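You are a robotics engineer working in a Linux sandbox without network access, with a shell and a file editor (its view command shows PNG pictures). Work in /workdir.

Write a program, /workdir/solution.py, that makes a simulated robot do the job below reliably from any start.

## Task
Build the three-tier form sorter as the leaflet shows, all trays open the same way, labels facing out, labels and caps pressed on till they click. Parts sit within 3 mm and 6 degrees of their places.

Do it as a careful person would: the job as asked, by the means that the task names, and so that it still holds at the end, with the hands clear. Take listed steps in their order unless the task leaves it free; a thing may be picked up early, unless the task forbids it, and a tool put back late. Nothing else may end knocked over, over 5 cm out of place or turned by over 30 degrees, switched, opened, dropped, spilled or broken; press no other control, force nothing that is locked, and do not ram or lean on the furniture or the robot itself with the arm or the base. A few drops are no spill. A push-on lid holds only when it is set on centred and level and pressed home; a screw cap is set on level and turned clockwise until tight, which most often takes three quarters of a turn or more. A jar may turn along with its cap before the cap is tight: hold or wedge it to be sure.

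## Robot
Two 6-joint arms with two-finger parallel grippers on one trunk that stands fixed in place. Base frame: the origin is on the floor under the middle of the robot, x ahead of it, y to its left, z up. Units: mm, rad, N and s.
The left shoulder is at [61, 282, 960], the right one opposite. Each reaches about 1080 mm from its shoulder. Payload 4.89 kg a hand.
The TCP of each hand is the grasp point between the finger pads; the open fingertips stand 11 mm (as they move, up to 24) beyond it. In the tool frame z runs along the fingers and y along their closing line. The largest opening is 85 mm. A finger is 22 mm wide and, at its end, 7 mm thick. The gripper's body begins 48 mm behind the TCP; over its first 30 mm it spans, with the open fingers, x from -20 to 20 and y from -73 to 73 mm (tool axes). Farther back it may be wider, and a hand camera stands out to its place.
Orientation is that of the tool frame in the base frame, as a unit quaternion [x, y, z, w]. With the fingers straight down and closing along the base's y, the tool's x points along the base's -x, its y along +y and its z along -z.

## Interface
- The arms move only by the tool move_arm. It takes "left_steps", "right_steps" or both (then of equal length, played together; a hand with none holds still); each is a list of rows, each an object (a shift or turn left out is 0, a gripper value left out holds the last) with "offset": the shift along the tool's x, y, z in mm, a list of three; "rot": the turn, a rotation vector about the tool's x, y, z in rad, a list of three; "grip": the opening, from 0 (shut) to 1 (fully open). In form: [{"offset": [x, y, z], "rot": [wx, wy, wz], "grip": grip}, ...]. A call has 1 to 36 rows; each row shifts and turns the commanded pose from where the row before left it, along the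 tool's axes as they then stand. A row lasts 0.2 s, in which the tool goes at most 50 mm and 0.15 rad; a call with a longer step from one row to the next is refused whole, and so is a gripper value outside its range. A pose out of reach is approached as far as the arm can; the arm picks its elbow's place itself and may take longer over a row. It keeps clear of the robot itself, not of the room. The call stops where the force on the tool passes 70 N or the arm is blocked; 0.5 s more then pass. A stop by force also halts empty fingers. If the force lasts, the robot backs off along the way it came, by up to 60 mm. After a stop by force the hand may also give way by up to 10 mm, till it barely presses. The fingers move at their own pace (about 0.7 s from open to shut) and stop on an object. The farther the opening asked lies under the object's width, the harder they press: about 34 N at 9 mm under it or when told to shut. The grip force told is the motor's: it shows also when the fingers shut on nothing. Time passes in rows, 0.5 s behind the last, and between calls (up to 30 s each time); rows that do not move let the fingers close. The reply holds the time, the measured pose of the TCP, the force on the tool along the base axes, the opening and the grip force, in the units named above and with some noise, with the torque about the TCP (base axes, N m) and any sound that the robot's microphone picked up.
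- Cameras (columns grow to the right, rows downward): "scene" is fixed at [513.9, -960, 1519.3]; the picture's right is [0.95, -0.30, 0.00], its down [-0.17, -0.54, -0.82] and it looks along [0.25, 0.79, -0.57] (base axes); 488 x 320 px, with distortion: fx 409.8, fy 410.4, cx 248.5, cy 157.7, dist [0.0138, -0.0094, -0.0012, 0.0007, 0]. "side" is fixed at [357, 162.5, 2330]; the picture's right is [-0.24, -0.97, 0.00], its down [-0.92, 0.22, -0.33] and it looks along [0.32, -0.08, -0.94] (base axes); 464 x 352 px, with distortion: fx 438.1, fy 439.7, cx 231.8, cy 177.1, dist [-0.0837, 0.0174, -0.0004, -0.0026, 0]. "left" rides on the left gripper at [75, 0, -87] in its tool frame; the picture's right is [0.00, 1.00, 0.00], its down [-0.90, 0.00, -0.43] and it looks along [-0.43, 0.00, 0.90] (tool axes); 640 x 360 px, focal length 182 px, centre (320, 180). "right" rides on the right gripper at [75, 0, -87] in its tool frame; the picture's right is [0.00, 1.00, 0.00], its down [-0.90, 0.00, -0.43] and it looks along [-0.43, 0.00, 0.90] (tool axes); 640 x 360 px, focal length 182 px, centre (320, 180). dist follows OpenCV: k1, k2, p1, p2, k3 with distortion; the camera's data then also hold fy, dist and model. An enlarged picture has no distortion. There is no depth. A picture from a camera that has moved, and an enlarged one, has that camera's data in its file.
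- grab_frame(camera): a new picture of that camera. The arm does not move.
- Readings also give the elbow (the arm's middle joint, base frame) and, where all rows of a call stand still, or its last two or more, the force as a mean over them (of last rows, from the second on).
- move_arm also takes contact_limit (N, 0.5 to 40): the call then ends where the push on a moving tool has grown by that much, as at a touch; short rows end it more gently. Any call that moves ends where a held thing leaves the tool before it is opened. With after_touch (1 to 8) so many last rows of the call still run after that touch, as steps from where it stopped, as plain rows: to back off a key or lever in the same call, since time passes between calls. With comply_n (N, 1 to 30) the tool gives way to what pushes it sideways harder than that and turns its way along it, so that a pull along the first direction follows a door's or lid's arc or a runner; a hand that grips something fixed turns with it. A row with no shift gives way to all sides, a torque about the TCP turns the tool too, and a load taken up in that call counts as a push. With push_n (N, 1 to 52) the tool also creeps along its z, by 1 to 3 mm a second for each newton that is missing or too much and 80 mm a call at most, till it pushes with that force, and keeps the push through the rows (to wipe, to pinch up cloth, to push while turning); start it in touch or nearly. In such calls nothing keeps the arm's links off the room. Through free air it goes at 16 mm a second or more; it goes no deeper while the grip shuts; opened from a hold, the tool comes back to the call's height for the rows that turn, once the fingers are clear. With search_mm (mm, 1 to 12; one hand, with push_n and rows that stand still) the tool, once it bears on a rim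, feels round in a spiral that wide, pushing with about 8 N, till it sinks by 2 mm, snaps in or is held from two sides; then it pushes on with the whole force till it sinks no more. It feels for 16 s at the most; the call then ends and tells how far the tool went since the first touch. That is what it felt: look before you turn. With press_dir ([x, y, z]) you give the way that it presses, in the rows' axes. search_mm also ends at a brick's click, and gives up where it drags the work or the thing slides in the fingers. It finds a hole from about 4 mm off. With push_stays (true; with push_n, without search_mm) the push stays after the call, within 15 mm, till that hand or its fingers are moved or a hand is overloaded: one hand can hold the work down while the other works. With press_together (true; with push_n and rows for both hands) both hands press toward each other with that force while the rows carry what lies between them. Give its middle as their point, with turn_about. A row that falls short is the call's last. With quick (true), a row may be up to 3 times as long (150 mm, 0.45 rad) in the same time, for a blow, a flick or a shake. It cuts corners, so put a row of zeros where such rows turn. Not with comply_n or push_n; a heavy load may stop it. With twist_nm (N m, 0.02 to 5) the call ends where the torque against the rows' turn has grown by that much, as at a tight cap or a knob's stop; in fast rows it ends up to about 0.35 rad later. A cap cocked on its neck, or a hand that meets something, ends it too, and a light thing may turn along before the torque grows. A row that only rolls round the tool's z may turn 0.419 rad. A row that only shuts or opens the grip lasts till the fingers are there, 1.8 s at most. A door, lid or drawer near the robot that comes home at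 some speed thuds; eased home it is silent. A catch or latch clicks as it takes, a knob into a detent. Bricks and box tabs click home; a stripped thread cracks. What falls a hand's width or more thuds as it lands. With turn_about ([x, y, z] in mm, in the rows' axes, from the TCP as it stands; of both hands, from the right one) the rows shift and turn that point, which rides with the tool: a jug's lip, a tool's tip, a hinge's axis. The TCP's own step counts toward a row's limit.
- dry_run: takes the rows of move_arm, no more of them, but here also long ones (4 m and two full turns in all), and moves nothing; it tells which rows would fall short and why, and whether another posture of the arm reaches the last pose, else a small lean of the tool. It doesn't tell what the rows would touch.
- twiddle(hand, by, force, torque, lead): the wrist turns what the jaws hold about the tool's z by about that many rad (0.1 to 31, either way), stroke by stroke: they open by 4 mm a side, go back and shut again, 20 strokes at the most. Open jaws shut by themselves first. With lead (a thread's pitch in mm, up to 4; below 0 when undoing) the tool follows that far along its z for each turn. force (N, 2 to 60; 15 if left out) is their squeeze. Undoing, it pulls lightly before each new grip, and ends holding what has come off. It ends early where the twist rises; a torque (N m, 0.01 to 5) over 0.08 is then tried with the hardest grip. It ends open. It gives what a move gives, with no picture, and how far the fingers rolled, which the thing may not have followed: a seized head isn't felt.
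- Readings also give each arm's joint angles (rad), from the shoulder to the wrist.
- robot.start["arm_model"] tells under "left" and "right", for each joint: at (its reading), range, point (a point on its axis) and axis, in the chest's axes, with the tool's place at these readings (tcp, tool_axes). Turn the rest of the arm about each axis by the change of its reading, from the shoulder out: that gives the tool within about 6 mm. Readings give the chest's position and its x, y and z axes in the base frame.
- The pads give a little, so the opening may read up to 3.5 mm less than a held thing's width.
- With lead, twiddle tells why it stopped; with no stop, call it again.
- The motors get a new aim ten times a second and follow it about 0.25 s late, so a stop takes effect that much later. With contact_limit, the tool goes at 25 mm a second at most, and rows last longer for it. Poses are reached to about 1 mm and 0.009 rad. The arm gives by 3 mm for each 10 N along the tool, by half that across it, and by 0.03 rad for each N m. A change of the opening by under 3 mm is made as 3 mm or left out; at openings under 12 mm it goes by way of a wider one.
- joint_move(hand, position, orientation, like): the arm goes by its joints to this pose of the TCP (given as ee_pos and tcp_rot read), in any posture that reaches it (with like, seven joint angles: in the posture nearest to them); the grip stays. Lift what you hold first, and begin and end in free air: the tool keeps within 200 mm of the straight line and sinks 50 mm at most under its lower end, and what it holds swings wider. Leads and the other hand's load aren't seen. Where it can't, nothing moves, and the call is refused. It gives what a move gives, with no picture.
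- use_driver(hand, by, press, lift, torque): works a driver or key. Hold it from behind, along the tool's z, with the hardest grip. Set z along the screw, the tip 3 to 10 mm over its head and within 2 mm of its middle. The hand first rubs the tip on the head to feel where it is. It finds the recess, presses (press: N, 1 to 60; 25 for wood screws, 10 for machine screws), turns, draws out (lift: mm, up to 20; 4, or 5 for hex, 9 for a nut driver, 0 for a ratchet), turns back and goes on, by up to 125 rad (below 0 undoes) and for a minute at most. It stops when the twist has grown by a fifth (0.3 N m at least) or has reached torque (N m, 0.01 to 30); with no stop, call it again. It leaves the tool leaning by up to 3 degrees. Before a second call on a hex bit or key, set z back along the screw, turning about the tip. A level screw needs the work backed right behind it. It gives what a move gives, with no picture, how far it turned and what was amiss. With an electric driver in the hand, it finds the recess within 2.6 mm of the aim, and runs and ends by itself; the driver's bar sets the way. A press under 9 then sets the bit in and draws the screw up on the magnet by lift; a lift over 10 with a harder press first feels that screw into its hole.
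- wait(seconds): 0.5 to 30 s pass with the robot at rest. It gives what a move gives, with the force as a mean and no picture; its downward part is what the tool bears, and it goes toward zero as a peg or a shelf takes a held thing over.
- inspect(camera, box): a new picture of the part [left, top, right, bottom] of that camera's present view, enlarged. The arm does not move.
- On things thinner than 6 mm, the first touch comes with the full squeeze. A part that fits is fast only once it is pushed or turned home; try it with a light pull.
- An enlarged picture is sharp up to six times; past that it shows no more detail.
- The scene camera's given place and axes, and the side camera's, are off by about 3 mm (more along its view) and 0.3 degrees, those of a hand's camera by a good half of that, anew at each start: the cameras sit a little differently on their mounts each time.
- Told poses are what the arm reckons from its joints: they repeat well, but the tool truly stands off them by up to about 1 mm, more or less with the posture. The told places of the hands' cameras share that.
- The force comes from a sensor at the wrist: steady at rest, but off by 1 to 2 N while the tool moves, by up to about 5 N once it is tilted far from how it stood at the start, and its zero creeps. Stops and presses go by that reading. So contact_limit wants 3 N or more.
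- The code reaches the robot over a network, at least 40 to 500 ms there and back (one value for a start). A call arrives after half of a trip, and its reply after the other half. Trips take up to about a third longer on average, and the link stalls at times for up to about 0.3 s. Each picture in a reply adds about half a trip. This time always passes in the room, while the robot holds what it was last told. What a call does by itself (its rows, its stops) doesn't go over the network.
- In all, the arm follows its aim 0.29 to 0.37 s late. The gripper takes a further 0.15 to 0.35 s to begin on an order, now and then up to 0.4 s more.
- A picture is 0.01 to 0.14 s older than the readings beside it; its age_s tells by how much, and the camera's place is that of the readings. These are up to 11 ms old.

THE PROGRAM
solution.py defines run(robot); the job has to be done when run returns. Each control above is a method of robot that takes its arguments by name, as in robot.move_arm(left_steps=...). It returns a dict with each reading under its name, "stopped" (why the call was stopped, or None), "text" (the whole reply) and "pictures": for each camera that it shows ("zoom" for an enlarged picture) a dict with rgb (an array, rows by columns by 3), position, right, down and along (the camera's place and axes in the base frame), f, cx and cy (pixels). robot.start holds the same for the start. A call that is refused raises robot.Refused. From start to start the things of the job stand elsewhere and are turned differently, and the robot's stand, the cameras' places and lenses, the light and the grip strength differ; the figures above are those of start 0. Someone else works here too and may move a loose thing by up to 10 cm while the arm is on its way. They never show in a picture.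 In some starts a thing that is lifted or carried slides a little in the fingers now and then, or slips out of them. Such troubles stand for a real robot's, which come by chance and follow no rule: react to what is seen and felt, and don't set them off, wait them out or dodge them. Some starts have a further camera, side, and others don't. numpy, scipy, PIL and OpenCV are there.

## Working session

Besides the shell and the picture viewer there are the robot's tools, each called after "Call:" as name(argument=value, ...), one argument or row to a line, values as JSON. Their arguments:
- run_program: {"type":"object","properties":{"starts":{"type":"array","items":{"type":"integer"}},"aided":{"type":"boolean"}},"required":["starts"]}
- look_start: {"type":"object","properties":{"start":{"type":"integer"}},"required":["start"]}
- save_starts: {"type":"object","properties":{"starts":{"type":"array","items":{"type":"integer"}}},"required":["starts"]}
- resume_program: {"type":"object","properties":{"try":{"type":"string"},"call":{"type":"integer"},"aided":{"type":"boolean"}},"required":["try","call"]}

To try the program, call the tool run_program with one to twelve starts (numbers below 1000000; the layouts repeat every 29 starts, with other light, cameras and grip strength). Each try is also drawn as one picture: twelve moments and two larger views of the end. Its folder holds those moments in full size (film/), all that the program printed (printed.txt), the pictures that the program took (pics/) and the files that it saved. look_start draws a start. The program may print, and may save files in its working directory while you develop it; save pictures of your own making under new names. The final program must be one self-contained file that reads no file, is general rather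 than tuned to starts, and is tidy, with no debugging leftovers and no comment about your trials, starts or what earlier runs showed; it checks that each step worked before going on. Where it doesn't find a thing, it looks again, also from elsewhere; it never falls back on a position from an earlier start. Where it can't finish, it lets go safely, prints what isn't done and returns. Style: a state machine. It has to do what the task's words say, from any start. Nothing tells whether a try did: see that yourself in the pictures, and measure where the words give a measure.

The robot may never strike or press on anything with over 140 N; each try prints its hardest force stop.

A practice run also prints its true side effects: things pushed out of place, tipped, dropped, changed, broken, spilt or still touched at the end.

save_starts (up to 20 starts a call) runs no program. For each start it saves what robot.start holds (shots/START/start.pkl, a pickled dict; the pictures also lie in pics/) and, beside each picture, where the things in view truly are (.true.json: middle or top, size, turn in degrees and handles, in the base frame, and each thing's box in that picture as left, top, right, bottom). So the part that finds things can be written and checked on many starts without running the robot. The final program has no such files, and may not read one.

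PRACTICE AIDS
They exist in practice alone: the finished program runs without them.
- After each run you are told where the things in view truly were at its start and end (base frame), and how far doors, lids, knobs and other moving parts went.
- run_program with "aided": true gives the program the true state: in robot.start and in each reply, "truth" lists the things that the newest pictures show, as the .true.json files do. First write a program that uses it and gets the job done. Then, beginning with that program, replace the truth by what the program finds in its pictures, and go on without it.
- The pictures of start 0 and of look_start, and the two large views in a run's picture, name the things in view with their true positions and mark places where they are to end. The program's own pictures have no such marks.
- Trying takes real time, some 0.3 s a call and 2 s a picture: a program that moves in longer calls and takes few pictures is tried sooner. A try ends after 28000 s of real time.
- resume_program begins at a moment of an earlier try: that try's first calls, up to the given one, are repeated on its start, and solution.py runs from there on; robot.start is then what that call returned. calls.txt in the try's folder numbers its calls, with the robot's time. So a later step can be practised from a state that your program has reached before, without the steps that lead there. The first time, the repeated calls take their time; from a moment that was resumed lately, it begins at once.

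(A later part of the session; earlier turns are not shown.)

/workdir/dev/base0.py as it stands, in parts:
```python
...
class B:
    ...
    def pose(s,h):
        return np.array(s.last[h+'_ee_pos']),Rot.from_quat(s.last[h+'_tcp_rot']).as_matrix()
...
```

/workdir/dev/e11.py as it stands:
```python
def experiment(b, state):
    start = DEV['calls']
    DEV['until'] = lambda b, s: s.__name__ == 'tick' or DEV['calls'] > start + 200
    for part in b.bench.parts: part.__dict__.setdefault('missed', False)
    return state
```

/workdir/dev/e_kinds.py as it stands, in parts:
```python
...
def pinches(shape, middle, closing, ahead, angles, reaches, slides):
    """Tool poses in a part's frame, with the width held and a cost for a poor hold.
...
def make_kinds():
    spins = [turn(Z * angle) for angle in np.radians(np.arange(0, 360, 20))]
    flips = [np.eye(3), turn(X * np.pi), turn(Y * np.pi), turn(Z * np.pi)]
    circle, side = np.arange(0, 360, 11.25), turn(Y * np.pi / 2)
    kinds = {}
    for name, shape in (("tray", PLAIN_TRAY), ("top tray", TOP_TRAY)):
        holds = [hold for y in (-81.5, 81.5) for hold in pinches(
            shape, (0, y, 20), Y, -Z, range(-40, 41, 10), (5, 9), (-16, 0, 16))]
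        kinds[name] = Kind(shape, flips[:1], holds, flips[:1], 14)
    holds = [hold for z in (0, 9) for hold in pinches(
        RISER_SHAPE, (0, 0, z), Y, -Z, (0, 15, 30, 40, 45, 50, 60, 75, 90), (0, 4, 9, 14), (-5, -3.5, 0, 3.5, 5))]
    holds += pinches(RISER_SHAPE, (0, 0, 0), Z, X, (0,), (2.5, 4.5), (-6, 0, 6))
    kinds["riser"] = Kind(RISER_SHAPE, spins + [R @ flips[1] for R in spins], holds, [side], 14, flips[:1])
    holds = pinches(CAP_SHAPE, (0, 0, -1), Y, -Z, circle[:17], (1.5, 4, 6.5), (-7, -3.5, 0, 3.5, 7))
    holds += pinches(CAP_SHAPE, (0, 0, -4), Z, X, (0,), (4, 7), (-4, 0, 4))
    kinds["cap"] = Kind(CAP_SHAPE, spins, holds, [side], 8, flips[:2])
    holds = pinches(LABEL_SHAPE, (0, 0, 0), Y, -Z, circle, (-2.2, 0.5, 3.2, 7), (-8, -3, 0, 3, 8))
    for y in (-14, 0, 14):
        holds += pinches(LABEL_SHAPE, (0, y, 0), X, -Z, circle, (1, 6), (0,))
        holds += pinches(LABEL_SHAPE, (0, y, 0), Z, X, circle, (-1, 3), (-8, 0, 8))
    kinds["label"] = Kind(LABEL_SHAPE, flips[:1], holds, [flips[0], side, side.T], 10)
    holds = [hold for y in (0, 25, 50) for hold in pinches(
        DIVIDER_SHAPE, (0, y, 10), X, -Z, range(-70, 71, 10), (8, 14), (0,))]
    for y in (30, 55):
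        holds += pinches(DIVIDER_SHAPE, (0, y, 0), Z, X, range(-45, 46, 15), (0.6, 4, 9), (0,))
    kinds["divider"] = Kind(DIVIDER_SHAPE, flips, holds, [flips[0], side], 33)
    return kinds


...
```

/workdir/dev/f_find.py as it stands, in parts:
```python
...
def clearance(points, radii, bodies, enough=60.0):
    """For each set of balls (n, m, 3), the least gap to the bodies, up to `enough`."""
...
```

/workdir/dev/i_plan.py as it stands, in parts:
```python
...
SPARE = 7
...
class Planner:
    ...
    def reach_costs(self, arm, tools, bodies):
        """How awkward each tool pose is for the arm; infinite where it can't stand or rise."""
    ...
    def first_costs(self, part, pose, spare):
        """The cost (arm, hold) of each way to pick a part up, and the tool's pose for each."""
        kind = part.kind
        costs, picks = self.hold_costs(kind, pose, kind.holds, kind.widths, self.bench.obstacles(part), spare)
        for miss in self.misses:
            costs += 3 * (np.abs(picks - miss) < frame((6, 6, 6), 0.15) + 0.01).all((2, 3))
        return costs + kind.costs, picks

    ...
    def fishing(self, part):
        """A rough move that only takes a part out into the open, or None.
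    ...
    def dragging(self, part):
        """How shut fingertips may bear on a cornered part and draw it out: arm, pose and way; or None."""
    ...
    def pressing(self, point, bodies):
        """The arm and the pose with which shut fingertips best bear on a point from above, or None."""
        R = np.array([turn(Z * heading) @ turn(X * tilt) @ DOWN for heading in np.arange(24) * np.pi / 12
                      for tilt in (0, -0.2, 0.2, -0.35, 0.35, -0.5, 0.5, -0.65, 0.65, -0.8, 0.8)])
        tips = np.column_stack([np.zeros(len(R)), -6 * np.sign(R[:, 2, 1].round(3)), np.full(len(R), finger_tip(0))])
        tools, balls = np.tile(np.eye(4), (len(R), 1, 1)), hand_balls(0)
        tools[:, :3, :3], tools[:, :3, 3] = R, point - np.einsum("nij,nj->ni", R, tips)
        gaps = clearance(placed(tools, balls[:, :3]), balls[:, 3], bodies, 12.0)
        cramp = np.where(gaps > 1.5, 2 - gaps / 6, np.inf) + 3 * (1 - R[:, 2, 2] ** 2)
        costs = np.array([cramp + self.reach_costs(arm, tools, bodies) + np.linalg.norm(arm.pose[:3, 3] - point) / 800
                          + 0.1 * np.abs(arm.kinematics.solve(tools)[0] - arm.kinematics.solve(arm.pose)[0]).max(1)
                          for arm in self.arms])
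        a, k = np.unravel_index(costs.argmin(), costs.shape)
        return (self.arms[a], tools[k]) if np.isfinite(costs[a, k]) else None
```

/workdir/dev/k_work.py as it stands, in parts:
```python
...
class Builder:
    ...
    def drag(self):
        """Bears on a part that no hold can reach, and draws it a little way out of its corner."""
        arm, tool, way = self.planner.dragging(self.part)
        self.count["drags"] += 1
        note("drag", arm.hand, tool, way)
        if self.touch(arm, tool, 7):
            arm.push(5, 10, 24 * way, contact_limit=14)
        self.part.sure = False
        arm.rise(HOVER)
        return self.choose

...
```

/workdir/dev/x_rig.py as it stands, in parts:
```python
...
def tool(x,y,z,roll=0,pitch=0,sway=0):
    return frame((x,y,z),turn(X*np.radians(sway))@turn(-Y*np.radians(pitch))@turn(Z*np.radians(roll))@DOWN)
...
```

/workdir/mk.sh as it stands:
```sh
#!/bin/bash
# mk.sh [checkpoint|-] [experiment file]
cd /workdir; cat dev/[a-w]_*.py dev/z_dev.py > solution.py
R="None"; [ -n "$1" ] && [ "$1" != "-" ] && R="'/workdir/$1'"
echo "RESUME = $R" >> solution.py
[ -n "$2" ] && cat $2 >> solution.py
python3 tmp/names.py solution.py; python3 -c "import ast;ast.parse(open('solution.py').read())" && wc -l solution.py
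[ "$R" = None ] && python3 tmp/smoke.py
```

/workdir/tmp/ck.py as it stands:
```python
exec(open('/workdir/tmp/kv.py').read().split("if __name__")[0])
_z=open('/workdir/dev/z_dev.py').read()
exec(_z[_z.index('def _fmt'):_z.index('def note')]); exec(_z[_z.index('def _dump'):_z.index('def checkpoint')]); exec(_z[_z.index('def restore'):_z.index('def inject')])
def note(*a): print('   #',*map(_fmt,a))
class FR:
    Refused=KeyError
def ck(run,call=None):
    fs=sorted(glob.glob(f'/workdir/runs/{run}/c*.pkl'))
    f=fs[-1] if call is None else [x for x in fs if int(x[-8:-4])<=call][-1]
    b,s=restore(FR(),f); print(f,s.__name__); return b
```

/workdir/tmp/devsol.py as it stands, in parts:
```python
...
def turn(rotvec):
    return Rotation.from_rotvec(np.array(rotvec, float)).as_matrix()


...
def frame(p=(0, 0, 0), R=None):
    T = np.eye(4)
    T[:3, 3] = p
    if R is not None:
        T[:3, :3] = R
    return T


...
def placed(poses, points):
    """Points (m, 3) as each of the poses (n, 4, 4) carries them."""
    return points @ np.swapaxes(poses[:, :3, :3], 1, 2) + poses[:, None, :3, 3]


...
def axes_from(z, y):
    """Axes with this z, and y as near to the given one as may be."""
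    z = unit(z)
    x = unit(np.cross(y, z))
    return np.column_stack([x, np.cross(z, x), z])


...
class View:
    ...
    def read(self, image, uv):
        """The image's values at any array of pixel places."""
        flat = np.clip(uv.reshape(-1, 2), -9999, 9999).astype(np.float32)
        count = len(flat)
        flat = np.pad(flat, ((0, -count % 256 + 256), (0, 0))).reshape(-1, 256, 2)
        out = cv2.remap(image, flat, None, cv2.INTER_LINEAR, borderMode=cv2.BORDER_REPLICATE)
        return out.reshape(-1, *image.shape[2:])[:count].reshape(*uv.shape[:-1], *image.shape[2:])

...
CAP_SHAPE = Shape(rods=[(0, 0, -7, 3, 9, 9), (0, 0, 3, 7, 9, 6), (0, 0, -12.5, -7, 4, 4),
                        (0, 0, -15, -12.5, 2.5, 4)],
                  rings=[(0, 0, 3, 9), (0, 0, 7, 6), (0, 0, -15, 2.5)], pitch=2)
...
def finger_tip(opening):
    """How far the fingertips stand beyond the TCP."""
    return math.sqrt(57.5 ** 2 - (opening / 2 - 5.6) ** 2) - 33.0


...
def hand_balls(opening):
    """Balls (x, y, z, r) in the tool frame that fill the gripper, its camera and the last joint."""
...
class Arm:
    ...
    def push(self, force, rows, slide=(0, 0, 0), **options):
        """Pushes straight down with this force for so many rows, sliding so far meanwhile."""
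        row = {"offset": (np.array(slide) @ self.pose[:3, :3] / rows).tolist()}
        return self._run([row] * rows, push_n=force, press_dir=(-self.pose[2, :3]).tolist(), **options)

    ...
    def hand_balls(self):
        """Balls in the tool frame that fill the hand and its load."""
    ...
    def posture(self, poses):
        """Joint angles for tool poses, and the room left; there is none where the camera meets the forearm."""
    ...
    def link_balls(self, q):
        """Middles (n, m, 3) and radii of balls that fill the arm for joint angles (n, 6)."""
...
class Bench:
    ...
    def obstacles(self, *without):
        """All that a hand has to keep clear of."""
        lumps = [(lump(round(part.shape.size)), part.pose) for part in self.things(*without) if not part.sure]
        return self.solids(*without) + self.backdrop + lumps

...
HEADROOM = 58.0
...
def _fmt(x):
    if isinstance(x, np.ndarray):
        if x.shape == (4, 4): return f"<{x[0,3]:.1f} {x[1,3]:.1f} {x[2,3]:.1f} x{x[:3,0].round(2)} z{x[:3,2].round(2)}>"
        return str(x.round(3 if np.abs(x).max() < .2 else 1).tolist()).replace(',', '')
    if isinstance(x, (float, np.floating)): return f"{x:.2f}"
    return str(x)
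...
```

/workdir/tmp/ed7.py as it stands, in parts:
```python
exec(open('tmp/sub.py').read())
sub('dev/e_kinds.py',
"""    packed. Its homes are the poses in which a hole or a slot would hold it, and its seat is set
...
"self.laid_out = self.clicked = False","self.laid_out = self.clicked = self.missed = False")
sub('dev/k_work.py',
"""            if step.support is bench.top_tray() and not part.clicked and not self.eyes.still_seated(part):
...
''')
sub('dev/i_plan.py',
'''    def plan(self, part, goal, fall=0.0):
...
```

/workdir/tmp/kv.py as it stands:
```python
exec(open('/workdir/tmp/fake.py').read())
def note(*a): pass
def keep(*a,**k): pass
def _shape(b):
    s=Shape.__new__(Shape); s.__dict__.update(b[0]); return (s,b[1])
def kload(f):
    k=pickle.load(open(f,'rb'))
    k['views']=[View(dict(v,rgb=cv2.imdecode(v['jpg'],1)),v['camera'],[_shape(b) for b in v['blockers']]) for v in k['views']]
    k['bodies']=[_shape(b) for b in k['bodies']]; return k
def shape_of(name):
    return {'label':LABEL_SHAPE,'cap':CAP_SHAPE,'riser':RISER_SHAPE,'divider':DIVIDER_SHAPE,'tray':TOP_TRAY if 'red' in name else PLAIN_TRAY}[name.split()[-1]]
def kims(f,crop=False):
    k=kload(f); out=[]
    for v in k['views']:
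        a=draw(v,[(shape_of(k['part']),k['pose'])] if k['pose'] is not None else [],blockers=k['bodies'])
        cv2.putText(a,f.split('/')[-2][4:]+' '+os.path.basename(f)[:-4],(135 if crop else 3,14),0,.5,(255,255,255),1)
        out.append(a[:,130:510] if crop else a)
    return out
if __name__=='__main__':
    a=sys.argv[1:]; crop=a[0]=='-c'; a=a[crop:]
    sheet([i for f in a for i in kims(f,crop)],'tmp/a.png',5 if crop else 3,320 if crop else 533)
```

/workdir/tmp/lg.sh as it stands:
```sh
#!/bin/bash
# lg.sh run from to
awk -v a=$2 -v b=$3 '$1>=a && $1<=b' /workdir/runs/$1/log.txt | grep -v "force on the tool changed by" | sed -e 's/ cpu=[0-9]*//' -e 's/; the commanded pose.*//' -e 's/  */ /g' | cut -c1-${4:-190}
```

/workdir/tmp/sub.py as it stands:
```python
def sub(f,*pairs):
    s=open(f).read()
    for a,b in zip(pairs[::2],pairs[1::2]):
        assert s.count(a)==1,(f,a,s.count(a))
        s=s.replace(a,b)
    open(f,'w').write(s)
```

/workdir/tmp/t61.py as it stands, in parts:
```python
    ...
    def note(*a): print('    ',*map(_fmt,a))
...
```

View /workdir/tmp/a.png

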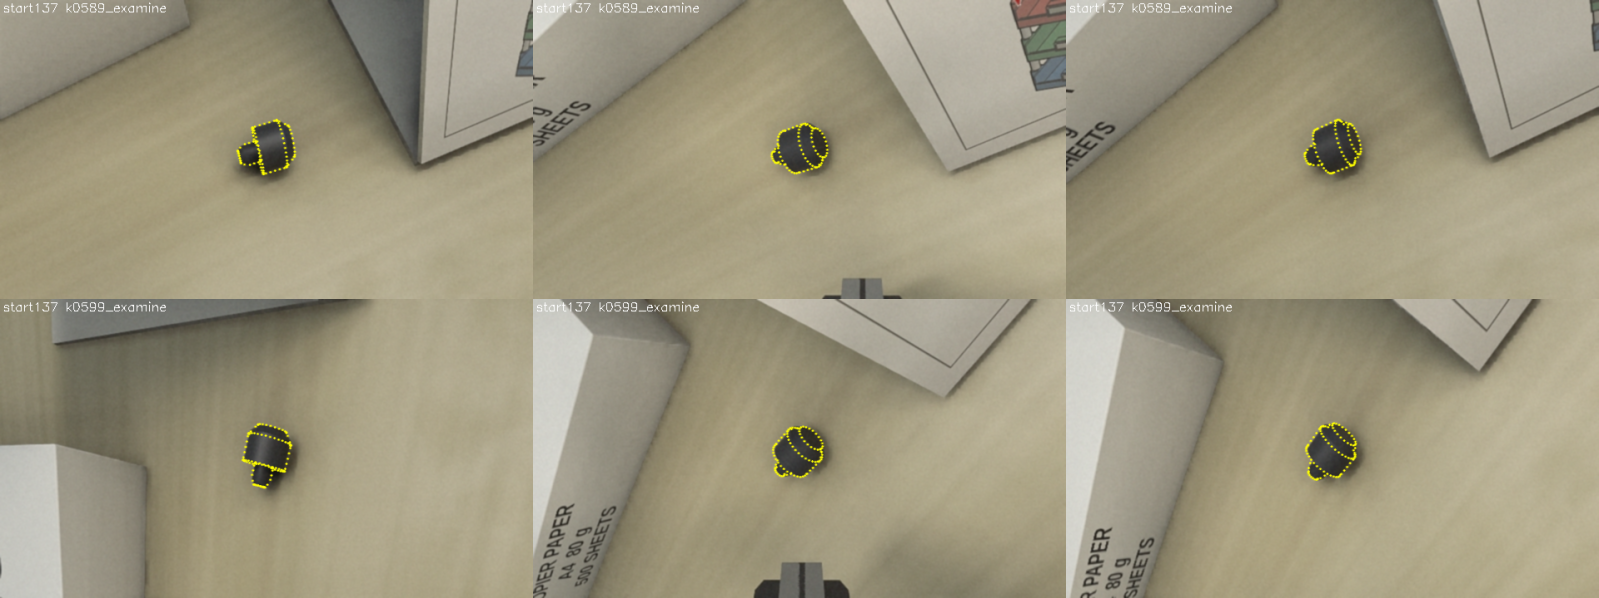

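```bash
cd /workdir && python3 - <<'E'
exec(open('tmp/sub.py').read())
sub('dev/i_plan.py','''                      for tilt in (0, -0.2, 0.2, -0.35, 0.35, -0.5, 0.5, -0.65, 0.65, -0.8, 0.8)])''',
'''                      for tilt in np.unique(np.outer((-1, 1), (0, 0.2, 0.35, 0.5, 0.65, 0.8, 0.92, 1.04)))])''')
sub('dev/e_kinds.py',"holds += pinches(CAP_SHAPE, (0, 0, -4), Z, X, (0,), (4, 7), (-4, 0, 4))","holds += pinches(CAP_SHAPE, (0, 0, -4), Z, X, (0,), (4, 7), (-6, -4, 0, 4, 6))")
E
./mk.sh runs/044_start137/c0589.pkl dev/e11.py; cat > tmp/t68.py <<'E'
exec(open('tmp/ck.py').read())
b=ck('044_start137',589); B=b.bench; p=b.part; P=b.planner; p0=p.pose
for dx,yaw in ((0,0),(10,0),(20,0),(0,.5),(0,1),(0,1.57),(0,-1.57),(0,-.5)):
    p.pose=frame(p0[:3,3]+dx*X,turn(Z*yaw)@p0[:3,:3])
    c,picks=P.first_costs(p,p.pose,SPARE); h=c[0].argmin(); print(dx,yaw,round(c[0,h],2),_fmt(picks[0,h]) if np.isfinite(c[0,h]) else '',p.kind.widths[h])
    f=P.fishing(p); d=P.dragging(p); print('    drag',d and (_fmt(d[1]),d[2].round(2)))
E
python3 tmp/t68.py
```

```text
2849 solution.py
/workdir/runs/044_start137/c0589.pkl drag
0 0 inf  18.0
   # fishing cap
    drag ('<1114.5 250.8 777.5 x[-0.26 -0.97  0.  ] z[ 0.77 -0.21 -0.61]>', array([-0.92,  0.38,  0.  ]))
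10 0 inf  18.0
   # fishing cap
    drag None
20 0 inf  18.0
   # fishing cap
    drag None
0 0.5 inf  18.0
   # fishing cap
    drag ('<1112.5 250.8 777.5 x[-0.26 -0.97  0.  ] z[ 0.77 -0.21 -0.61]>', array([-0.92,  0.38,  0.  ]))
0 1 inf  18.0
   # fishing cap
    drag ('<1110.8 249.8 777.5 x[-0.26 -0.97  0.  ] z[ 0.77 -0.21 -0.61]>', array([-0.92,  0.38,  0.  ]))
0 1.57 inf  18.0
   # fishing cap
    drag ('<1109.6 247.8 777.5 x[-0.26 -0.97  0.  ] z[ 0.77 -0.21 -0.61]>', array([-0.92,  0.38,  0.  ]))
0 -1.57 inf  18.0
   # fishing cap
    drag ('<1113.7 247.5 777.5 x[-0.26 -0.97  0.  ] z[ 0.77 -0.21 -0.61]>', array([-0.92,  0.38,  0.  ]))
0 -0.5 inf  18.0
   # fishing cap
    drag ('<1116.2 249.9 777.5 x[-0.26 -0.97  0.  ] z[ 0.77 -0.21 -0.61]>', array([-0.92,  0.38,  0.  ]))
```

```bash
cd /workdir && cat > tmp/t69.py <<'E'
exec(open('tmp/ck.py').read())
b=ck('044_start137',589); B=b.bench; p=b.part; P=b.planner; arm=b.arms[0]; K=arm.kinematics
print(K.range.T, K.upper,K.fore,K.wrist,K.hand,K.lateral)
bodies=B.obstacles(p)
for x in (1130,1145):
  for ax in 'XY':
    for tilt in (.8,.92,1.04,1.15):
        best=None
        for hd in np.radians(np.arange(-40,41,5)):
            z=turn(Z*hd)@(math.sin(tilt),0,-math.cos(tilt)); side=turn(Z*hd)@Y
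            for sg in (1,-1):
                R=axes_from(z,sg*np.cross(z,side)) if ax=='X' else axes_from(z,sg*side)
                tip=np.array((0,-6*np.sign(R[2,1]),finger_tip(0))) if ax=='X' else np.array((-10*np.sign(R[2,0]),0,finger_tip(0)))
                T=frame(np.array((x,246.7,758))-R@tip,R)[None]
                q,room=arm.posture(T); r2=arm.posture(frame(Z*HEADROOM)@T)[1]
                links,radii=arm.link_balls(q)
                g=sorted((round(float(clearance(links,radii,[bd],99.)[0])),k) for k,bd in enumerate(bodies))[0]
                balls=hand_balls(0); hg=clearance(placed(T,balls[:,:3]),balls[:,3],bodies,30.)[0]
                sc=min(room[0],r2[0],g[0]/100,hg/50)
                if best is None or sc>best[0]: best=(sc,round(hd,2),room.round(2),r2.round(2),g,round(hg),q[0].round(2),P.reach_costs(arm,T,bodies))
        print(x,ax,tilt,*best[1:])
E
python3 tmp/t69.py
```

```text
/workdir/runs/044_start137/c0589.pkl drag
[[-2.97 -1.66  0.03 -1.15 -2.97 -3.05]
 [ 2.97  1.95  2.86  4.76  2.97  3.05]] 424.9412371009767 392.0377588026949 99.98177329778737 242.05305999999996 [   0.   -138.04   -6.95   -7.03 -133.97 -133.96]
1130 X 0.8 -0.7 [-0.12] [-0.12] (33, 20) 17 [-0.09  1.66  0.    2.28  1.04 -2.18] [inf]
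1130 X 0.92 -0.17 [0.09] [0.2] (26, 2) 17 [ 0.    1.61  0.21  2.73  1.44 -1.68] [1.15]
1130 X 1.04 -0.35 [0.11] [0.25] (-6, 2) 17 [-0.04  1.64  0.23  2.88  1.23 -1.78] [inf]
1130 X 1.15 0.52 [-0.12] [-0.12] (-24, 2) -6 [ 0.18  1.77  0.    2.81  2.2  -1.24] [inf]
1130 Y 0.8 -0.7 [-0.12] [-0.12] (34, 20) 17 [-0.09  1.65  0.    2.28  1.04 -0.61] [inf]
1130 Y 0.92 -0.17 [0.03] [0.17] (29, 2) 9 [ 0.    1.63  0.15  2.7   1.44 -0.1 ] [inf]
1130 Y 1.04 -0.35 [0.08] [0.12] (-3, 2) 17 [-0.04  1.65  0.2   2.85  1.23  2.93] [inf]
1130 Y 1.15 0.52 [-0.12] [-0.12] (-20, 2) -5 [ 0.18  1.77  0.    2.81  2.2  -2.81] [inf]
1145 X 0.8 -0.7 [-0.12] [-0.12] (34, 20) 17 [-0.09  1.65  0.    2.28  1.04 -2.18] [inf]
1145 X 0.92 -0.7 [-0.12] [-0.12] (21, 20) 17 [-0.1   1.69  0.    2.43  0.96 -2.13] [inf]
1145 X 1.04 -0.7 [-0.12] [-0.12] (-7, 2) 17 [-0.12  1.73  0.    2.6   0.89 -2.06] [inf]
1145 X 1.15 0.52 [-0.12] [-0.12] (-21, 2) -5 [ 0.18  1.77  0.    2.81  2.2  -1.24] [inf]
1145 Y 0.8 -0.7 [-0.12] [-0.12] (35, 20) 17 [-0.08  1.65  0.    2.28  1.04 -0.61] [inf]
1145 Y 0.92 -0.7 [-0.12] [-0.12] (22, 20) 17 [-0.1   1.69  0.    2.43  0.96 -0.56] [inf]
1145 Y 1.04 -0.7 [-0.12] [-0.12] (-3, 2) -1 [-0.12  1.73  0.    2.59  0.89 -0.49] [inf]
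1145 Y 1.15 0.52 [-0.12] [-0.12] (-18, 2) -8 [ 0.18  1.77  0.    2.81  2.2  -2.81] [inf]
```

```bash
cd /workdir && python3 - <<'E'
exec(open('tmp/sub.py').read())
sub('dev/i_plan.py','''for heading in np.arange(24) * np.pi / 12
                      for tilt in np.unique(np.outer((-1, 1), (0, 0.2, 0.35, 0.5, 0.65, 0.8, 0.92, 1.04)))])''',
'''for heading in np.arange(36) * np.pi / 18
                      for tilt in np.unique(np.outer((-1, 1), (0, 0.2, 0.35, 0.5, 0.65, 0.8, 0.9, 0.98)))])''')
sub('dev/e_kinds.py',"(4, 7), (-6, -4, 0, 4, 6))","(4, 7), (-4, 0, 4))")
sub('dev/k_work.py','''            arm.push(5, 10, 24 * way, contact_limit=14)
''','''            note("touched", arm.pose[:3, 3] - tool[:3, 3], arm.force)
            arm.push(5, 10, 24 * way, contact_limit=14)
        note("dragged", arm.pose[:3, 3] - tool[:3, 3], arm.force)
''')
E
./mk.sh runs/044_start137/c0589.pkl dev/e11.py; python3 tmp/t68.py | head -4
```

```text
2851 solution.py
/workdir/runs/044_start137/c0589.pkl drag
0 0 inf  18.0
   # fishing cap
    drag ('<1114.5 249.4 777.8 x[-0.17 -0.98  0.  ] z[ 0.77 -0.14 -0.62]>', array([-0.92,  0.38,  0.  ]))
```

Call:
resume_program(
  try="044_start137",
  call=589,
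)

```text
start 137: the program ran to its end; ended at 1260 s after 73 calls; force stops 0; side effects: none; picture: runs/045_start137/film.png
truly, at the start (base frame, mm): blue form tray middle [854.0, -9.0, 758.0], turned -93.0 degrees; riser middle [750.0, 375.0, 784.0], turned -93.0 degrees; riser middle [707.0, -394.0, 784.0], turned -93.0 degrees; riser middle [796.0, 372.0, 784.0], turned -93.0 degrees; riser middle [980.0, 362.0, 784.0], turned -93.0 degrees; green form tray middle [856.0, 218.0, 766.0], turned -93.0 degrees; riser middle [753.0, -397.0, 784.0], turned -93.0 degrees; riser middle [842.0, 369.0, 784.0], turned -93.0 degrees; riser middle [936.0, -407.0, 784.0], turned -93.0 degrees; riser middle [798.0, -399.0, 784.0], turned -93.0 degrees; red form tray middle [830.0, -251.0, 766.0], turned -93.0 degrees; divider middle [819.0, -451.0, 768.0], turned -3.0 degrees; blue label clip middle [957.0, 413.0, 758.0], turned -3.0 degrees; green label clip middle [733.0, 449.0, 754.0], turned -114.0 degrees; red label clip middle [793.0, 432.0, 754.0], turned 162.0 degrees; corner cap middle [1039.0, 253.0, 749.0], turned -157.0 degrees
truly, at the end (base frame, mm): blue form tray middle [854.0, -9.0, 758.0], turned -94.0 degrees; riser middle [771.0, 87.0, 796.0], turned -153.0 degrees; riser middle [760.0, -95.0, 872.0], turned 67.0 degrees; riser middle [771.0, 87.0, 872.0], turned 167.0 degrees; riser middle [950.0, 76.0, 796.0], turned -74.0 degrees; green form tray middle [855.0, -9.0, 834.0], turned -93.0 degrees; riser middle [760.0, -95.0, 796.0], turned 67.0 degrees; riser middle [950.0, 76.0, 872.0], turned 105.0 degrees; riser middle [939.0, -105.0, 796.0], turned -71.0 degrees; riser middle [939.0, -105.0, 872.0], turned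 127.0 degrees; red form tray middle [855.0, -9.0, 910.0], turned -93.0 degrees; divider middle [925.0, -12.0, 916.0], turned 87.0 degrees; blue label clip middle [740.0, -2.0, 766.0], turned -94.0 degrees; green label clip middle [740.0, -2.0, 842.0], turned -93.0 degrees; red label clip middle [741.0, -2.0, 918.0], turned -93.0 degrees; corner cap middle [771.0, 87.0, 931.0], turned 38.0 degrees
```

```bash
cd /workdir && cp old/final_035.py solution.py; tmp/lg.sh 045_start137 0 900 150 | grep -v "refit .* tray\|shoved\|at home\|== \| plan cap inf\|sighting" | head -70
```

```text
 589 drag left <1114.5 249.4 777.8 x[-0.17 -0.98 0. ] z[ 0.77 -0.14 -0.62]> [-0.9 0.4 0.0]
 592 touched [0.2 0.0 -2.3] [-4.2 0.5 1.8]
 593 dragged [-21.4 8.9 -9.3] [-4.5 0.9 1.3]
 600 recognised cap <1124.6 244.5 749.0 x[-0. -0. -1.] z[-0.24 -0.97 0. ]> 2.54 0.56 True False
 600 fishing cap
 600 drag left <1110.6 251.1 777.8 x[-0.17 -0.98 0. ] z[ 0.77 -0.14 -0.62]> [-0.9 0.4 0.0]
 603 touched [-0.5 0.1 -2.5] [-4.5 1.1 2.6]
 604 dragged [-21.1 9.2 -8.6] [-3.7 1.2 1.2]
 611 recognised cap <1122.0 245.6 749.0 x[-0. -0. -1.] z[-0.24 -0.97 0. ]> 2.55 0.56 True False
 611 fishing cap
 611 drag left <1107.9 252.1 777.8 x[-0.17 -0.98 0. ] z[ 0.77 -0.14 -0.62]> [-0.9 0.4 0.0]
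 614 touched [-0.0 -0.6 -2.6] [-4.0 0.7 1.9]
 615 dragged [-22.2 8.5 -8.5] [-3.6 1.1 0.7]
 622 recognised cap <1113.4 248.7 749.0 x[ 0. 0. -1.] z[-0.24 -0.97 -0. ]> 2.60 0.48 True False
 622 fishing cap 3.85
 622 move front left cap on the red tray left 3.85 18.00 False <1104.5 251.9 768.4 x[ 0.66 -0.24 0.71] z[ 0.66 -0.24 -0.71]> None
 624 refit cap [-0.6 0.0 -0.1] [0.001 -0.0 0.014] 0.71 93 1.00
 627 gripped False [-0.1 -0.1 -0.3] [-0.001 0.0 -0.005] 22.10 [-4.3 1.3 0.6]
 630 laid True [-0.5 0.4 -4.4] [-0.004 0.003 -0.003] [-0.1 -1.1 0.3]
 638 recognised cap <769.5 170.0 757.0 x[-0. 0. -1.] z[-0.74 0.67 0. ]> 2.62 0.59 True False
 638 plan cap 4.78 1.29 6.07 2.37
 638 move front left cap on the red tray left 4.78 18.00 True <756.6 181.7 772.2 x[ 0.28 -0.26 0.92] z[ 0.68 -0.62 -0.38]> <770.4 87.3 935.0 x[ 1. -0.
 640 refit cap [-0.06 0.186 -0.161] [-0.001 -0.001 0.005] 0.70 94 1.00
 643 gripped False [0.5 0.0 -1.0] [-0.005 0.001 0.001] 17.70 [-5.9 1.7 1.3]
 647 in hand cap [0.2 -0.2 -0.1] [-0.001 -0.004 -0.001] 0.59 0.59 88
 650 in hand cap [0.2 -0.3 -0.3] [0.001 0.003 -0.001] 0.61 0.61 88
 651 over [-0.1 0.2 11.2] [0.006 0.005 0.002] [-0.6 -0.3 -0.2]
 652 down True [-0.1 -0.3 0.9] [-0.001 0.002 0.002] [-1.8 0.2 1.5]
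 655 refit cap [0.2 -0.6 1.2] [-0.008 0.002 0.0] 0.68 80 1.00
 658 touch left True [0.4 0.3 0.7] [-0.5 -0.4 1.3]
 659 pushed 18 [0.7 0.2 0.2] [-1.7 0.3 17.6] False None
 660 reply {'heard': 'snap'}
 660 pushed 30 [0.2 0.4 -1.0] [-3.3 1.5 29.5] True None
```

```bash
cd /workdir && ls && ls dev old && cat mkfinal.py && wc -l dev/*.py
```

```text
dev
mk.sh
mkfinal.py
old
pics
runs
shots
solution.py
start0
tmp
dev:
a_math.py
b_shape.py
base0.py
c_view.py
d_parts.py
e1.py
e10.py
e11.py
e12.py
e2.py
e3.py
e4.py
e5.py
e6.py
e7.py
e8.py
e9.py
e_kinds.py
f_find.py
g_arm.py
h_bench.py
i_plan.py
j_eyes.py
k_work.py
x_rig.py
z_dev.py

old:
dev020
dev_035
dev_2252
final_035.py
import glob,re,ast,subprocess
s=''.join(open(f).read() for f in sorted(glob.glob('/workdir/dev/[a-w]_*.py')))
s=re.sub(r'(?m)^ *(note|keep|checkpoint)\(.*\)\n','',s)
def one(a,b):
    global s
    assert s.count(a)==1,(a,s.count(a)); s=s.replace(a,b)
one('        D = inverse(arm.pose) @ found.pose @ arm.grasp\n','')
one('stopped = arm.push(force, 5)','arm.push(force, 5)')
one('    def run(self, state):\n','    def run(self):\n        state = self.survey\n')
s+='\n\ndef run(robot):\n    Builder(robot).run()\n'
ast.parse(s)
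assert not re.search(r'\b(note|keep|checkpoint)\(|truth|pickle|open\(',s)
open('/workdir/solution.py','w').write(s)
print(len(s.splitlines()),'lines, longest',max(map(len,s.splitlines())))
print(subprocess.run('python3 tmp/names.py solution.py x',shell=True,capture_output=True,text=True,cwd='/workdir').stdout)
# unused locals
for fn in ast.walk(ast.parse(s)):
    if isinstance(fn,ast.FunctionDef):
        st={n.id for n in ast.walk(fn) if isinstance(n,ast.Name) and isinstance(n.ctx,ast.Store)}|{a.arg for a in fn.args.args}
        ld={n.id for n in ast.walk(fn) if isinstance(n,ast.Name) and isinstance(n.ctx,ast.Load)}
        u=st-ld-{'_'}
        if u: print('unused in',fn.name,u)
   177 dev/a_math.py
   115 dev/b_shape.py
    41 dev/base0.py
   245 dev/c_view.py
   102 dev/d_parts.py
    28 dev/e1.py
     4 dev/e10.py
     5 dev/e11.py
    13 dev/e12.py
    25 dev/e2.py
     6 dev/e3.py
    28 dev/e4.py
    36 dev/e5.py
    29 dev/e6.py
    34 dev/e7.py
    21 dev/e8.py
     3 dev/e9.py
   101 dev/e_kinds.py
   466 dev/f_find.py
   178 dev/g_arm.py
   141 dev/h_bench.py
   378 dev/i_plan.py
   429 dev/j_eyes.py
   419 dev/k_work.py
    71 dev/x_rig.py
    94 dev/z_dev.py
  3189 total
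```

```bash
cd /workdir && python3 mkfinal.py && cp solution.py old/final_046.py && cp -r dev old/dev_046 && diff old/final_035.py solution.py | head -400
```

```text
2721 lines, longest 119

unused in _plane {'self'}
unused in read {'self'}
unused in hand_costs {'self'}
unused in spare {'self'}
unused in legs {'self'}
unused in ways {'self'}
unused in in_seat {'self'}
709c709
<         DIVIDER_SHAPE, (0, y, 10), X, -Z, range(-50, 51, 10), (8, 14), (0,))]
---
>         DIVIDER_SHAPE, (0, y, 10), X, -Z, range(-70, 71, 10), (8, 14), (0,))]
722c722
<     once it is built in.
---
>     once it is built in. A missed one was once not seen in its seat and has not been taken up since.
729c729
<         self.sure = self.doubtful = self.stray = self.laid_out = self.clicked = False
---
>         self.sure = self.doubtful = self.stray = self.laid_out = self.clicked = self.missed = False
798,799c798,800
<     leaflet = fit(Shape(paths=[LEAFLET], pitch=8), foot @ frame(R=turn(Y * LEAFLET_LEAN)), views,
<                   (5, 22, 0, 0, 0, 0.02), axes=foot[:3, :3]).pose
---
>     rim = Shape(paths=[LEAFLET], pitch=8)
>     leaflet = max((fit(rim, foot @ frame(aside * Y, turn(Y * LEAFLET_LEAN)), views, (5, 16, 0, 0, 0, 0.02),
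>                        axes=foot[:3, :3]) for aside in range(-120, 121, 24)), key=lambda each: each.share).pose
1527a1529
> HOVER = 45.0
1532c1534,1535
< STAGES = [(740, 300), (740, -280), (620, 300), (620, 60), (620, -250)]
---
> EASY_REACH = 1000.0
> STAGES = [(740, 300), (740, -280), (620, 300), (620, 60), (620, -250), (820, -100)]
1613,1615c1616,1621
<         """Poses in which the part may be laid down to be taken anew; one that rolls, well off the edge."""
<         spots, found = self.bench.clearings(part), []
<         if part.shape.round and self.bench.inland(spots).any():
---
>         """Poses in which the part may be laid down to be taken anew, clear of all steps.
> 
>         One that may roll or topple is kept well off the table's edge.
>         """
>         spots, bodies, found = self.bench.clearings(part), self.bench.solids(part), []
>         if part not in self.bench.labels and self.bench.inland(spots).any():
1621c1627
<         return found
---
>         return [pose for pose in found if clearance(apply(pose, part.shape.points)[None] + 10 * Z, 0.0, bodies)[0] > 8]
1623,1624c1629,1630
<     def plan(self, part, goal, fall=0.0):
<         """The first move of the cheapest way to bring a part to its goal, or None.
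---
>     def onward(self, part, goal, first, fall=0.0):
>         """The places where a part may be put next, its goal first, and the cost (place, arm, hold) to the end.
1626,1627c1632,1633
<         Where the direct way is poor, the part may be laid down and taken anew, several times over.
<         It may then be let go so far above the surface as the fall says.
---
>         Where the direct way is poor, given the first costs (arm, hold), the part may be laid down and
>         taken anew, several times over. It may then be let go so far above the surface as the fall says.
1630,1631c1636
<         first, picks = self.first_costs(part, part.pose, SPARE)
<         last = to_go = self.hold_costs(kind, goal, kind.holds, kind.widths, bodies)[0]
---
>         last = to_go = self.hold_costs(kind, goal, kind.holds, kind.widths, bodies)[0][None]
1638,1642c1643,1652
<                 onward = (costs + kind.costs + to_go).min((1, 2)) + REGRIP
<                 by_way = costs + onward[:, None, None]
<                 to_go = np.minimum(last, by_way.min(0))
<         a, h = np.unravel_index((first + to_go).argmin(), first.shape)
<         if not np.isfinite(first[a, h] + to_go[a, h]):
---
>                 beyond = (costs + kind.costs + to_go.min(0)).min((1, 2)) + REGRIP
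>                 to_go = np.concatenate([last, costs + beyond[:, None, None]])
>         return [goal, *stages], to_go
> 
>     def plan(self, part, goal, fall=0.0):
>         """The first move of the cheapest way to bring a part to its goal, or None."""
>         first, picks = self.first_costs(part, part.pose, SPARE)
>         places, to_go = self.onward(part, goal, first, fall)
>         p, a, h = np.unravel_index((first + to_go).argmin(), to_go.shape)
>         if not np.isfinite(first[a, h] + to_go[p, a, h]):
1644,1646c1654,1655
<         final = last[a, h] <= to_go[a, h]
<         return Move(self.arms[a], picks[a, h], inverse(part.pose) @ picks[a, h], kind.widths[h], SPARE,
<                     first[a, h], goal if final else stages[by_way[:, a, h].argmin()], final)
---
>         return Move(self.arms[a], picks[a, h], inverse(part.pose) @ picks[a, h], part.kind.widths[h], SPARE,
>                     first[a, h], places[p], p == 0)
1651c1660
<         The fingers shut on it as it lies, so it may turn between them.
---
>         The fingers shut on it as it lies, so it may turn between them, unless a slot holds it.
1655a1665,1666
>         elif any(gap_between(home, part.pose)[0] < 0.6 * kind.entry for home in part.homes.values()):
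>             options = [(part.pose, SPARE, 0.0)]
1671c1682,1683
<         last = self.hold_costs(kind, goal, kind.holds, kind.widths, bodies)[0][self.arms.index(taker)]
---
>         places, to_go = self.onward(part, goal, np.array([[0 if arm is taker else np.inf] for arm in self.arms]))
>         to_go = to_go[:, self.arms.index(taker)]
1674,1675c1686,1687
<         for h, flip in itertools.product(np.flatnonzero(np.isfinite(last)), kind.turns):
<             hold = flip @ kind.holds[h]
---
>         for h, flip in itertools.product(np.flatnonzero(np.isfinite(to_go).any(0)), kind.turns):
>             hold, p = flip @ kind.holds[h], to_go[:, h].argmin()
1684,1685c1696,1697
<                 cost = last[h] + kind.costs[h] + sum(self.reach_costs(arm, (pose @ grasp)[None], bodies)[0]
<                                                      for arm, grasp in ((giver, giver.hold), (taker, hold)))
---
>                 cost = to_go[p, h] + kind.costs[h] + sum(self.reach_costs(arm, (pose @ grasp)[None], bodies)[0]
>                                                          for arm, grasp in ((giver, giver.hold), (taker, hold)))
1687c1699,1700
<                     best = cost, pose @ giver.hold, Move(taker, pose @ hold, hold, kind.widths[h], 26, cost, goal, True)
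---
>                     move = Move(taker, pose @ hold, hold, kind.widths[h], 26, cost, places[p], p == 0)
>                     best = cost, pose @ giver.hold, move
1719c1732
<         """These level ways out from a part, the one with the most room at these distances first."""
---
>         """These level ways out from a part, first the one with most room within reach at these distances."""
1721c1734
<         walls = [body for body in self.bench.obstacles(part) if body[1] is not self.bench.table]
---
>         walls = [body for body in self.bench.obstacles(part) if body[0] is not TABLE_SHAPE]
1723c1736
<                    for step in steps for height in (0, 20, 100))
---
>                    - self.overreach(middle + step * ways) for step in steps for height in (0, 20, 100))
1725a1739,1743
>     def overreach(self, points):
>         """How far points lie beyond the easy reach of both arms."""
>         spans = [np.linalg.norm((points - arm.kinematics.base)[..., :2], axis=-1) for arm in self.arms]
>         return np.maximum(np.min(spans, 0) - EASY_REACH, 0)
> 
1743c1761
<         """How much wider than a part the fingers can stand at this pose."""
---
>         """How much wider than a part the fingers can stand at this pose and on the way up from it."""
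1745c1763,1764
<         gaps = [clearance(placed(tool[None], balls[:, :3]), balls[:, 3], bodies, 3.0)[0]
---
>         tools = np.array([raised(tool, by) for by in np.linspace(0, HOVER, 4)])
>         gaps = [clearance(placed(tools, balls[:, :3]), balls[:, 3], bodies, 3.0)
1747c1766
<         return next(spare for spare, gap in zip(spares, gaps) if gap >= gaps[-1] - 0.1)
---
>         return next(spare for spare, gap in zip(spares, gaps) if (gap >= gaps[-1] - 0.1).all())
1868,1869c1887,1888
<         R = np.array([turn(Z * heading) @ turn(X * tilt) @ DOWN for heading in np.arange(24) * np.pi / 12
<                       for tilt in (0, -0.2, 0.2, -0.35, 0.35, -0.5, 0.5, -0.65, 0.65, -0.8, 0.8)])
---
>         R = np.array([turn(Z * heading) @ turn(X * tilt) @ DOWN for heading in np.arange(36) * np.pi / 18
>                       for tilt in np.unique(np.outer((-1, 1), (0, 0.2, 0.35, 0.5, 0.65, 0.8, 0.9, 0.98)))])
1885c1904
< PARKING = (420, 300, 1070)
---
> PARKING = (350, 330, 1100)
1904c1923,1926
<         """Takes an arm to a pose by a free way."""
---
>         """Takes an arm to a pose by a free way. Fingers that stand too wide for it are narrowed first."""
>         narrower = opening is not None and opening < arm.opening - 3
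>         if narrower and self.planner.gaps(arm, pose[None], arm.hand_balls())[0] < 18:
>             arm.grip(opening)
1918,1919c1940,1944
<         """Brings the handier camera to bear on a point; gives the arm, or None."""
<         bodies = self.bench.solids(*without) + self.bench.backdrop
---
>         """Brings the handier camera to bear on a point, if need be from farther off; gives the arm, or None."""
>         bench = self.bench
>         bodies = bench.solids(*without) + bench.backdrop
>         buried = -clearance(point[None, None], 3.0, bench.backdrop, 0.0)[0]
>         point = point - 1.2 * buried * bench.table[:3, 0]
1924,1927c1949,1953
<                 pose = self.planner.vantage(arm, point, distance, merit, bodies)
<                 if pose is not None:
<                     self.bring(arm, pose)
<                     return arm
---
>                 for farther in (0, 65, 130):
>                     pose = self.planner.vantage(arm, point, distance + farther, merit, bodies)
>                     if pose is not None:
>                         self.bring(arm, pose)
>                         return arm
1957a1984,1985
>             if pose is None and tray is top:
>                 pose = self.refit(tray, views, (12, 12, 0.5, 0, 0, 0.09), 0.6)
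2125c2153,2161
<         """Whether the views show the part in a hole or a slot that takes it; its pose is then set."""
---
>         """Whether the views show the part in a hole or a slot that takes it; its pose is then set.
> 
>         The divider may stand there with one end raised.
>         """
>         spread, least = ((6, 6, 2, 0, 0, 0), 0.56) if part.shape.round else ((3, 14, 2, 0, 0.02, 0.02), 0.66)
>         stands = [np.eye(4)]
>         if part is self.bench.divider:
>             spread = (3, 14, 2, 0.025, 0.03, 0.02)
>             stands = [frame(abs(tilt) * part.shape.most[1] * Z, turn(X * tilt)) for tilt in np.linspace(-0.2, 0.2, 7)]
2127,2128c2163,2164
<             spread, least = ((6, 6, 2, 0, 0, 0), 0.56) if part.shape.round else ((3, 14, 2, 0, 0.02, 0.02), 0.66)
<             found = fit(part.shape, home, views, spread, self.bench.solids(part), home[:3, :3])
---
>             found = max((fit(part.shape, home @ stand, views, spread, self.bench.solids(part), home[:3, :3])
>                          for stand in stands), key=lambda each: each.share * min(each.count, 120))
2134,2135c2170,2174
<     def examine(self, part):
<         """Looks at a sighted part from several sides, till it is clear how it lies or that it isn't there."""
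---
>     def examine(self, part, again=False):
>         """Looks at a sighted part from several sides, till it is clear how it lies or that it isn't there.
> 
>         One that turns up at the rim of the pictures is looked at anew.
>         """
2152a2192,2193
>                 if guess is not None and not again and np.linalg.norm(part.pose[:3, 3] - point) > 28:
>                     return self.examine(part, True)
2261a2303
>         between = pads + np.array(list(itertools.product((-9, -4.5, 0, 4.5, 9), [0], (6, 0, -8, -16, -24)))) @ R.T
2265c2307
<             if worth > least:
---
>             if worth > least and part.shape.distance(apply(inverse(wide.pose), between)).min() < 0.3:
2275d2316
< HOVER = 45.0
2342c2383
<             if step.support is bench.top_tray() and not self.eyes.still_seated(part):
---
>             if step.support is bench.top_tray() and not (part.clicked or part.missed or self.eyes.still_seated(part)):
2347c2388
<                 part.seat, part.last_seen = None, part.pose[:3, 3]
---
>                 part.seat, part.last_seen, part.missed = None, part.pose[:3, 3], True
2370c2411,2412
<         cornered = move is None or (move.risk > 7.5 and self.count["moves"] > 2)
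---
>         cornered = (move is None or (move.risk > 7.5 and self.count["moves"] > 2)
>                     or (move.risk > 5 and planner.overreach(part.pose[:3, 3]) > 20))
2406c2448
<             arm.push(5, 10, 24 * way)
---
>             arm.push(5, 10, 24 * way, contact_limit=14)
2453c2495
<         part.stray, part.clicked = True, False
---
>         part.stray, part.clicked, part.missed = True, False, False
2460c2502
<         """Passes the part to the other hand, which takes it as its seat needs."""
---
>         """Passes the part to the other hand, which takes it as its seat or its next place needs."""
2513c2555
<         tool = shifted(self.place, nudge) @ arm.hold
---
>         tool, may_pivot = shifted(self.place, nudge) @ arm.hold, part is self.bench.divider
2523c2565
<         if not arm.clicked and not (touched and height() < entry - 2.5):
---
>         if not arm.clicked and not (touched and height() < (entry / 3 if may_pivot else entry - 2.5)):
2526c2568
<         part.clicked, self.felt_home = arm.clicked, abs(height()) < 2.5
---
>         part.clicked, self.felt_home = arm.clicked, abs(height()) < 2.5 and not may_pivot
2603c2645
<         touched = self.touch(arm, tool, 5)
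---
>         touched = self.touch(arm, tool, 8)
2610,2613c2652
<         if not clicks:
<             part.pose = goal
<             return self.check
<         if not part.clicked:
---
>         if not (part.clicked if clicks else self.felt_home):
2615,2616c2654,2656
<             raise Setback(f"the {part.name} does not click")
<         return self.tick
---
>             raise Setback(f"the {part.name} does not {'click' if clicks else 'go home'}")
>         part.pose = goal
>         return self.tick if clicks else self.check
```

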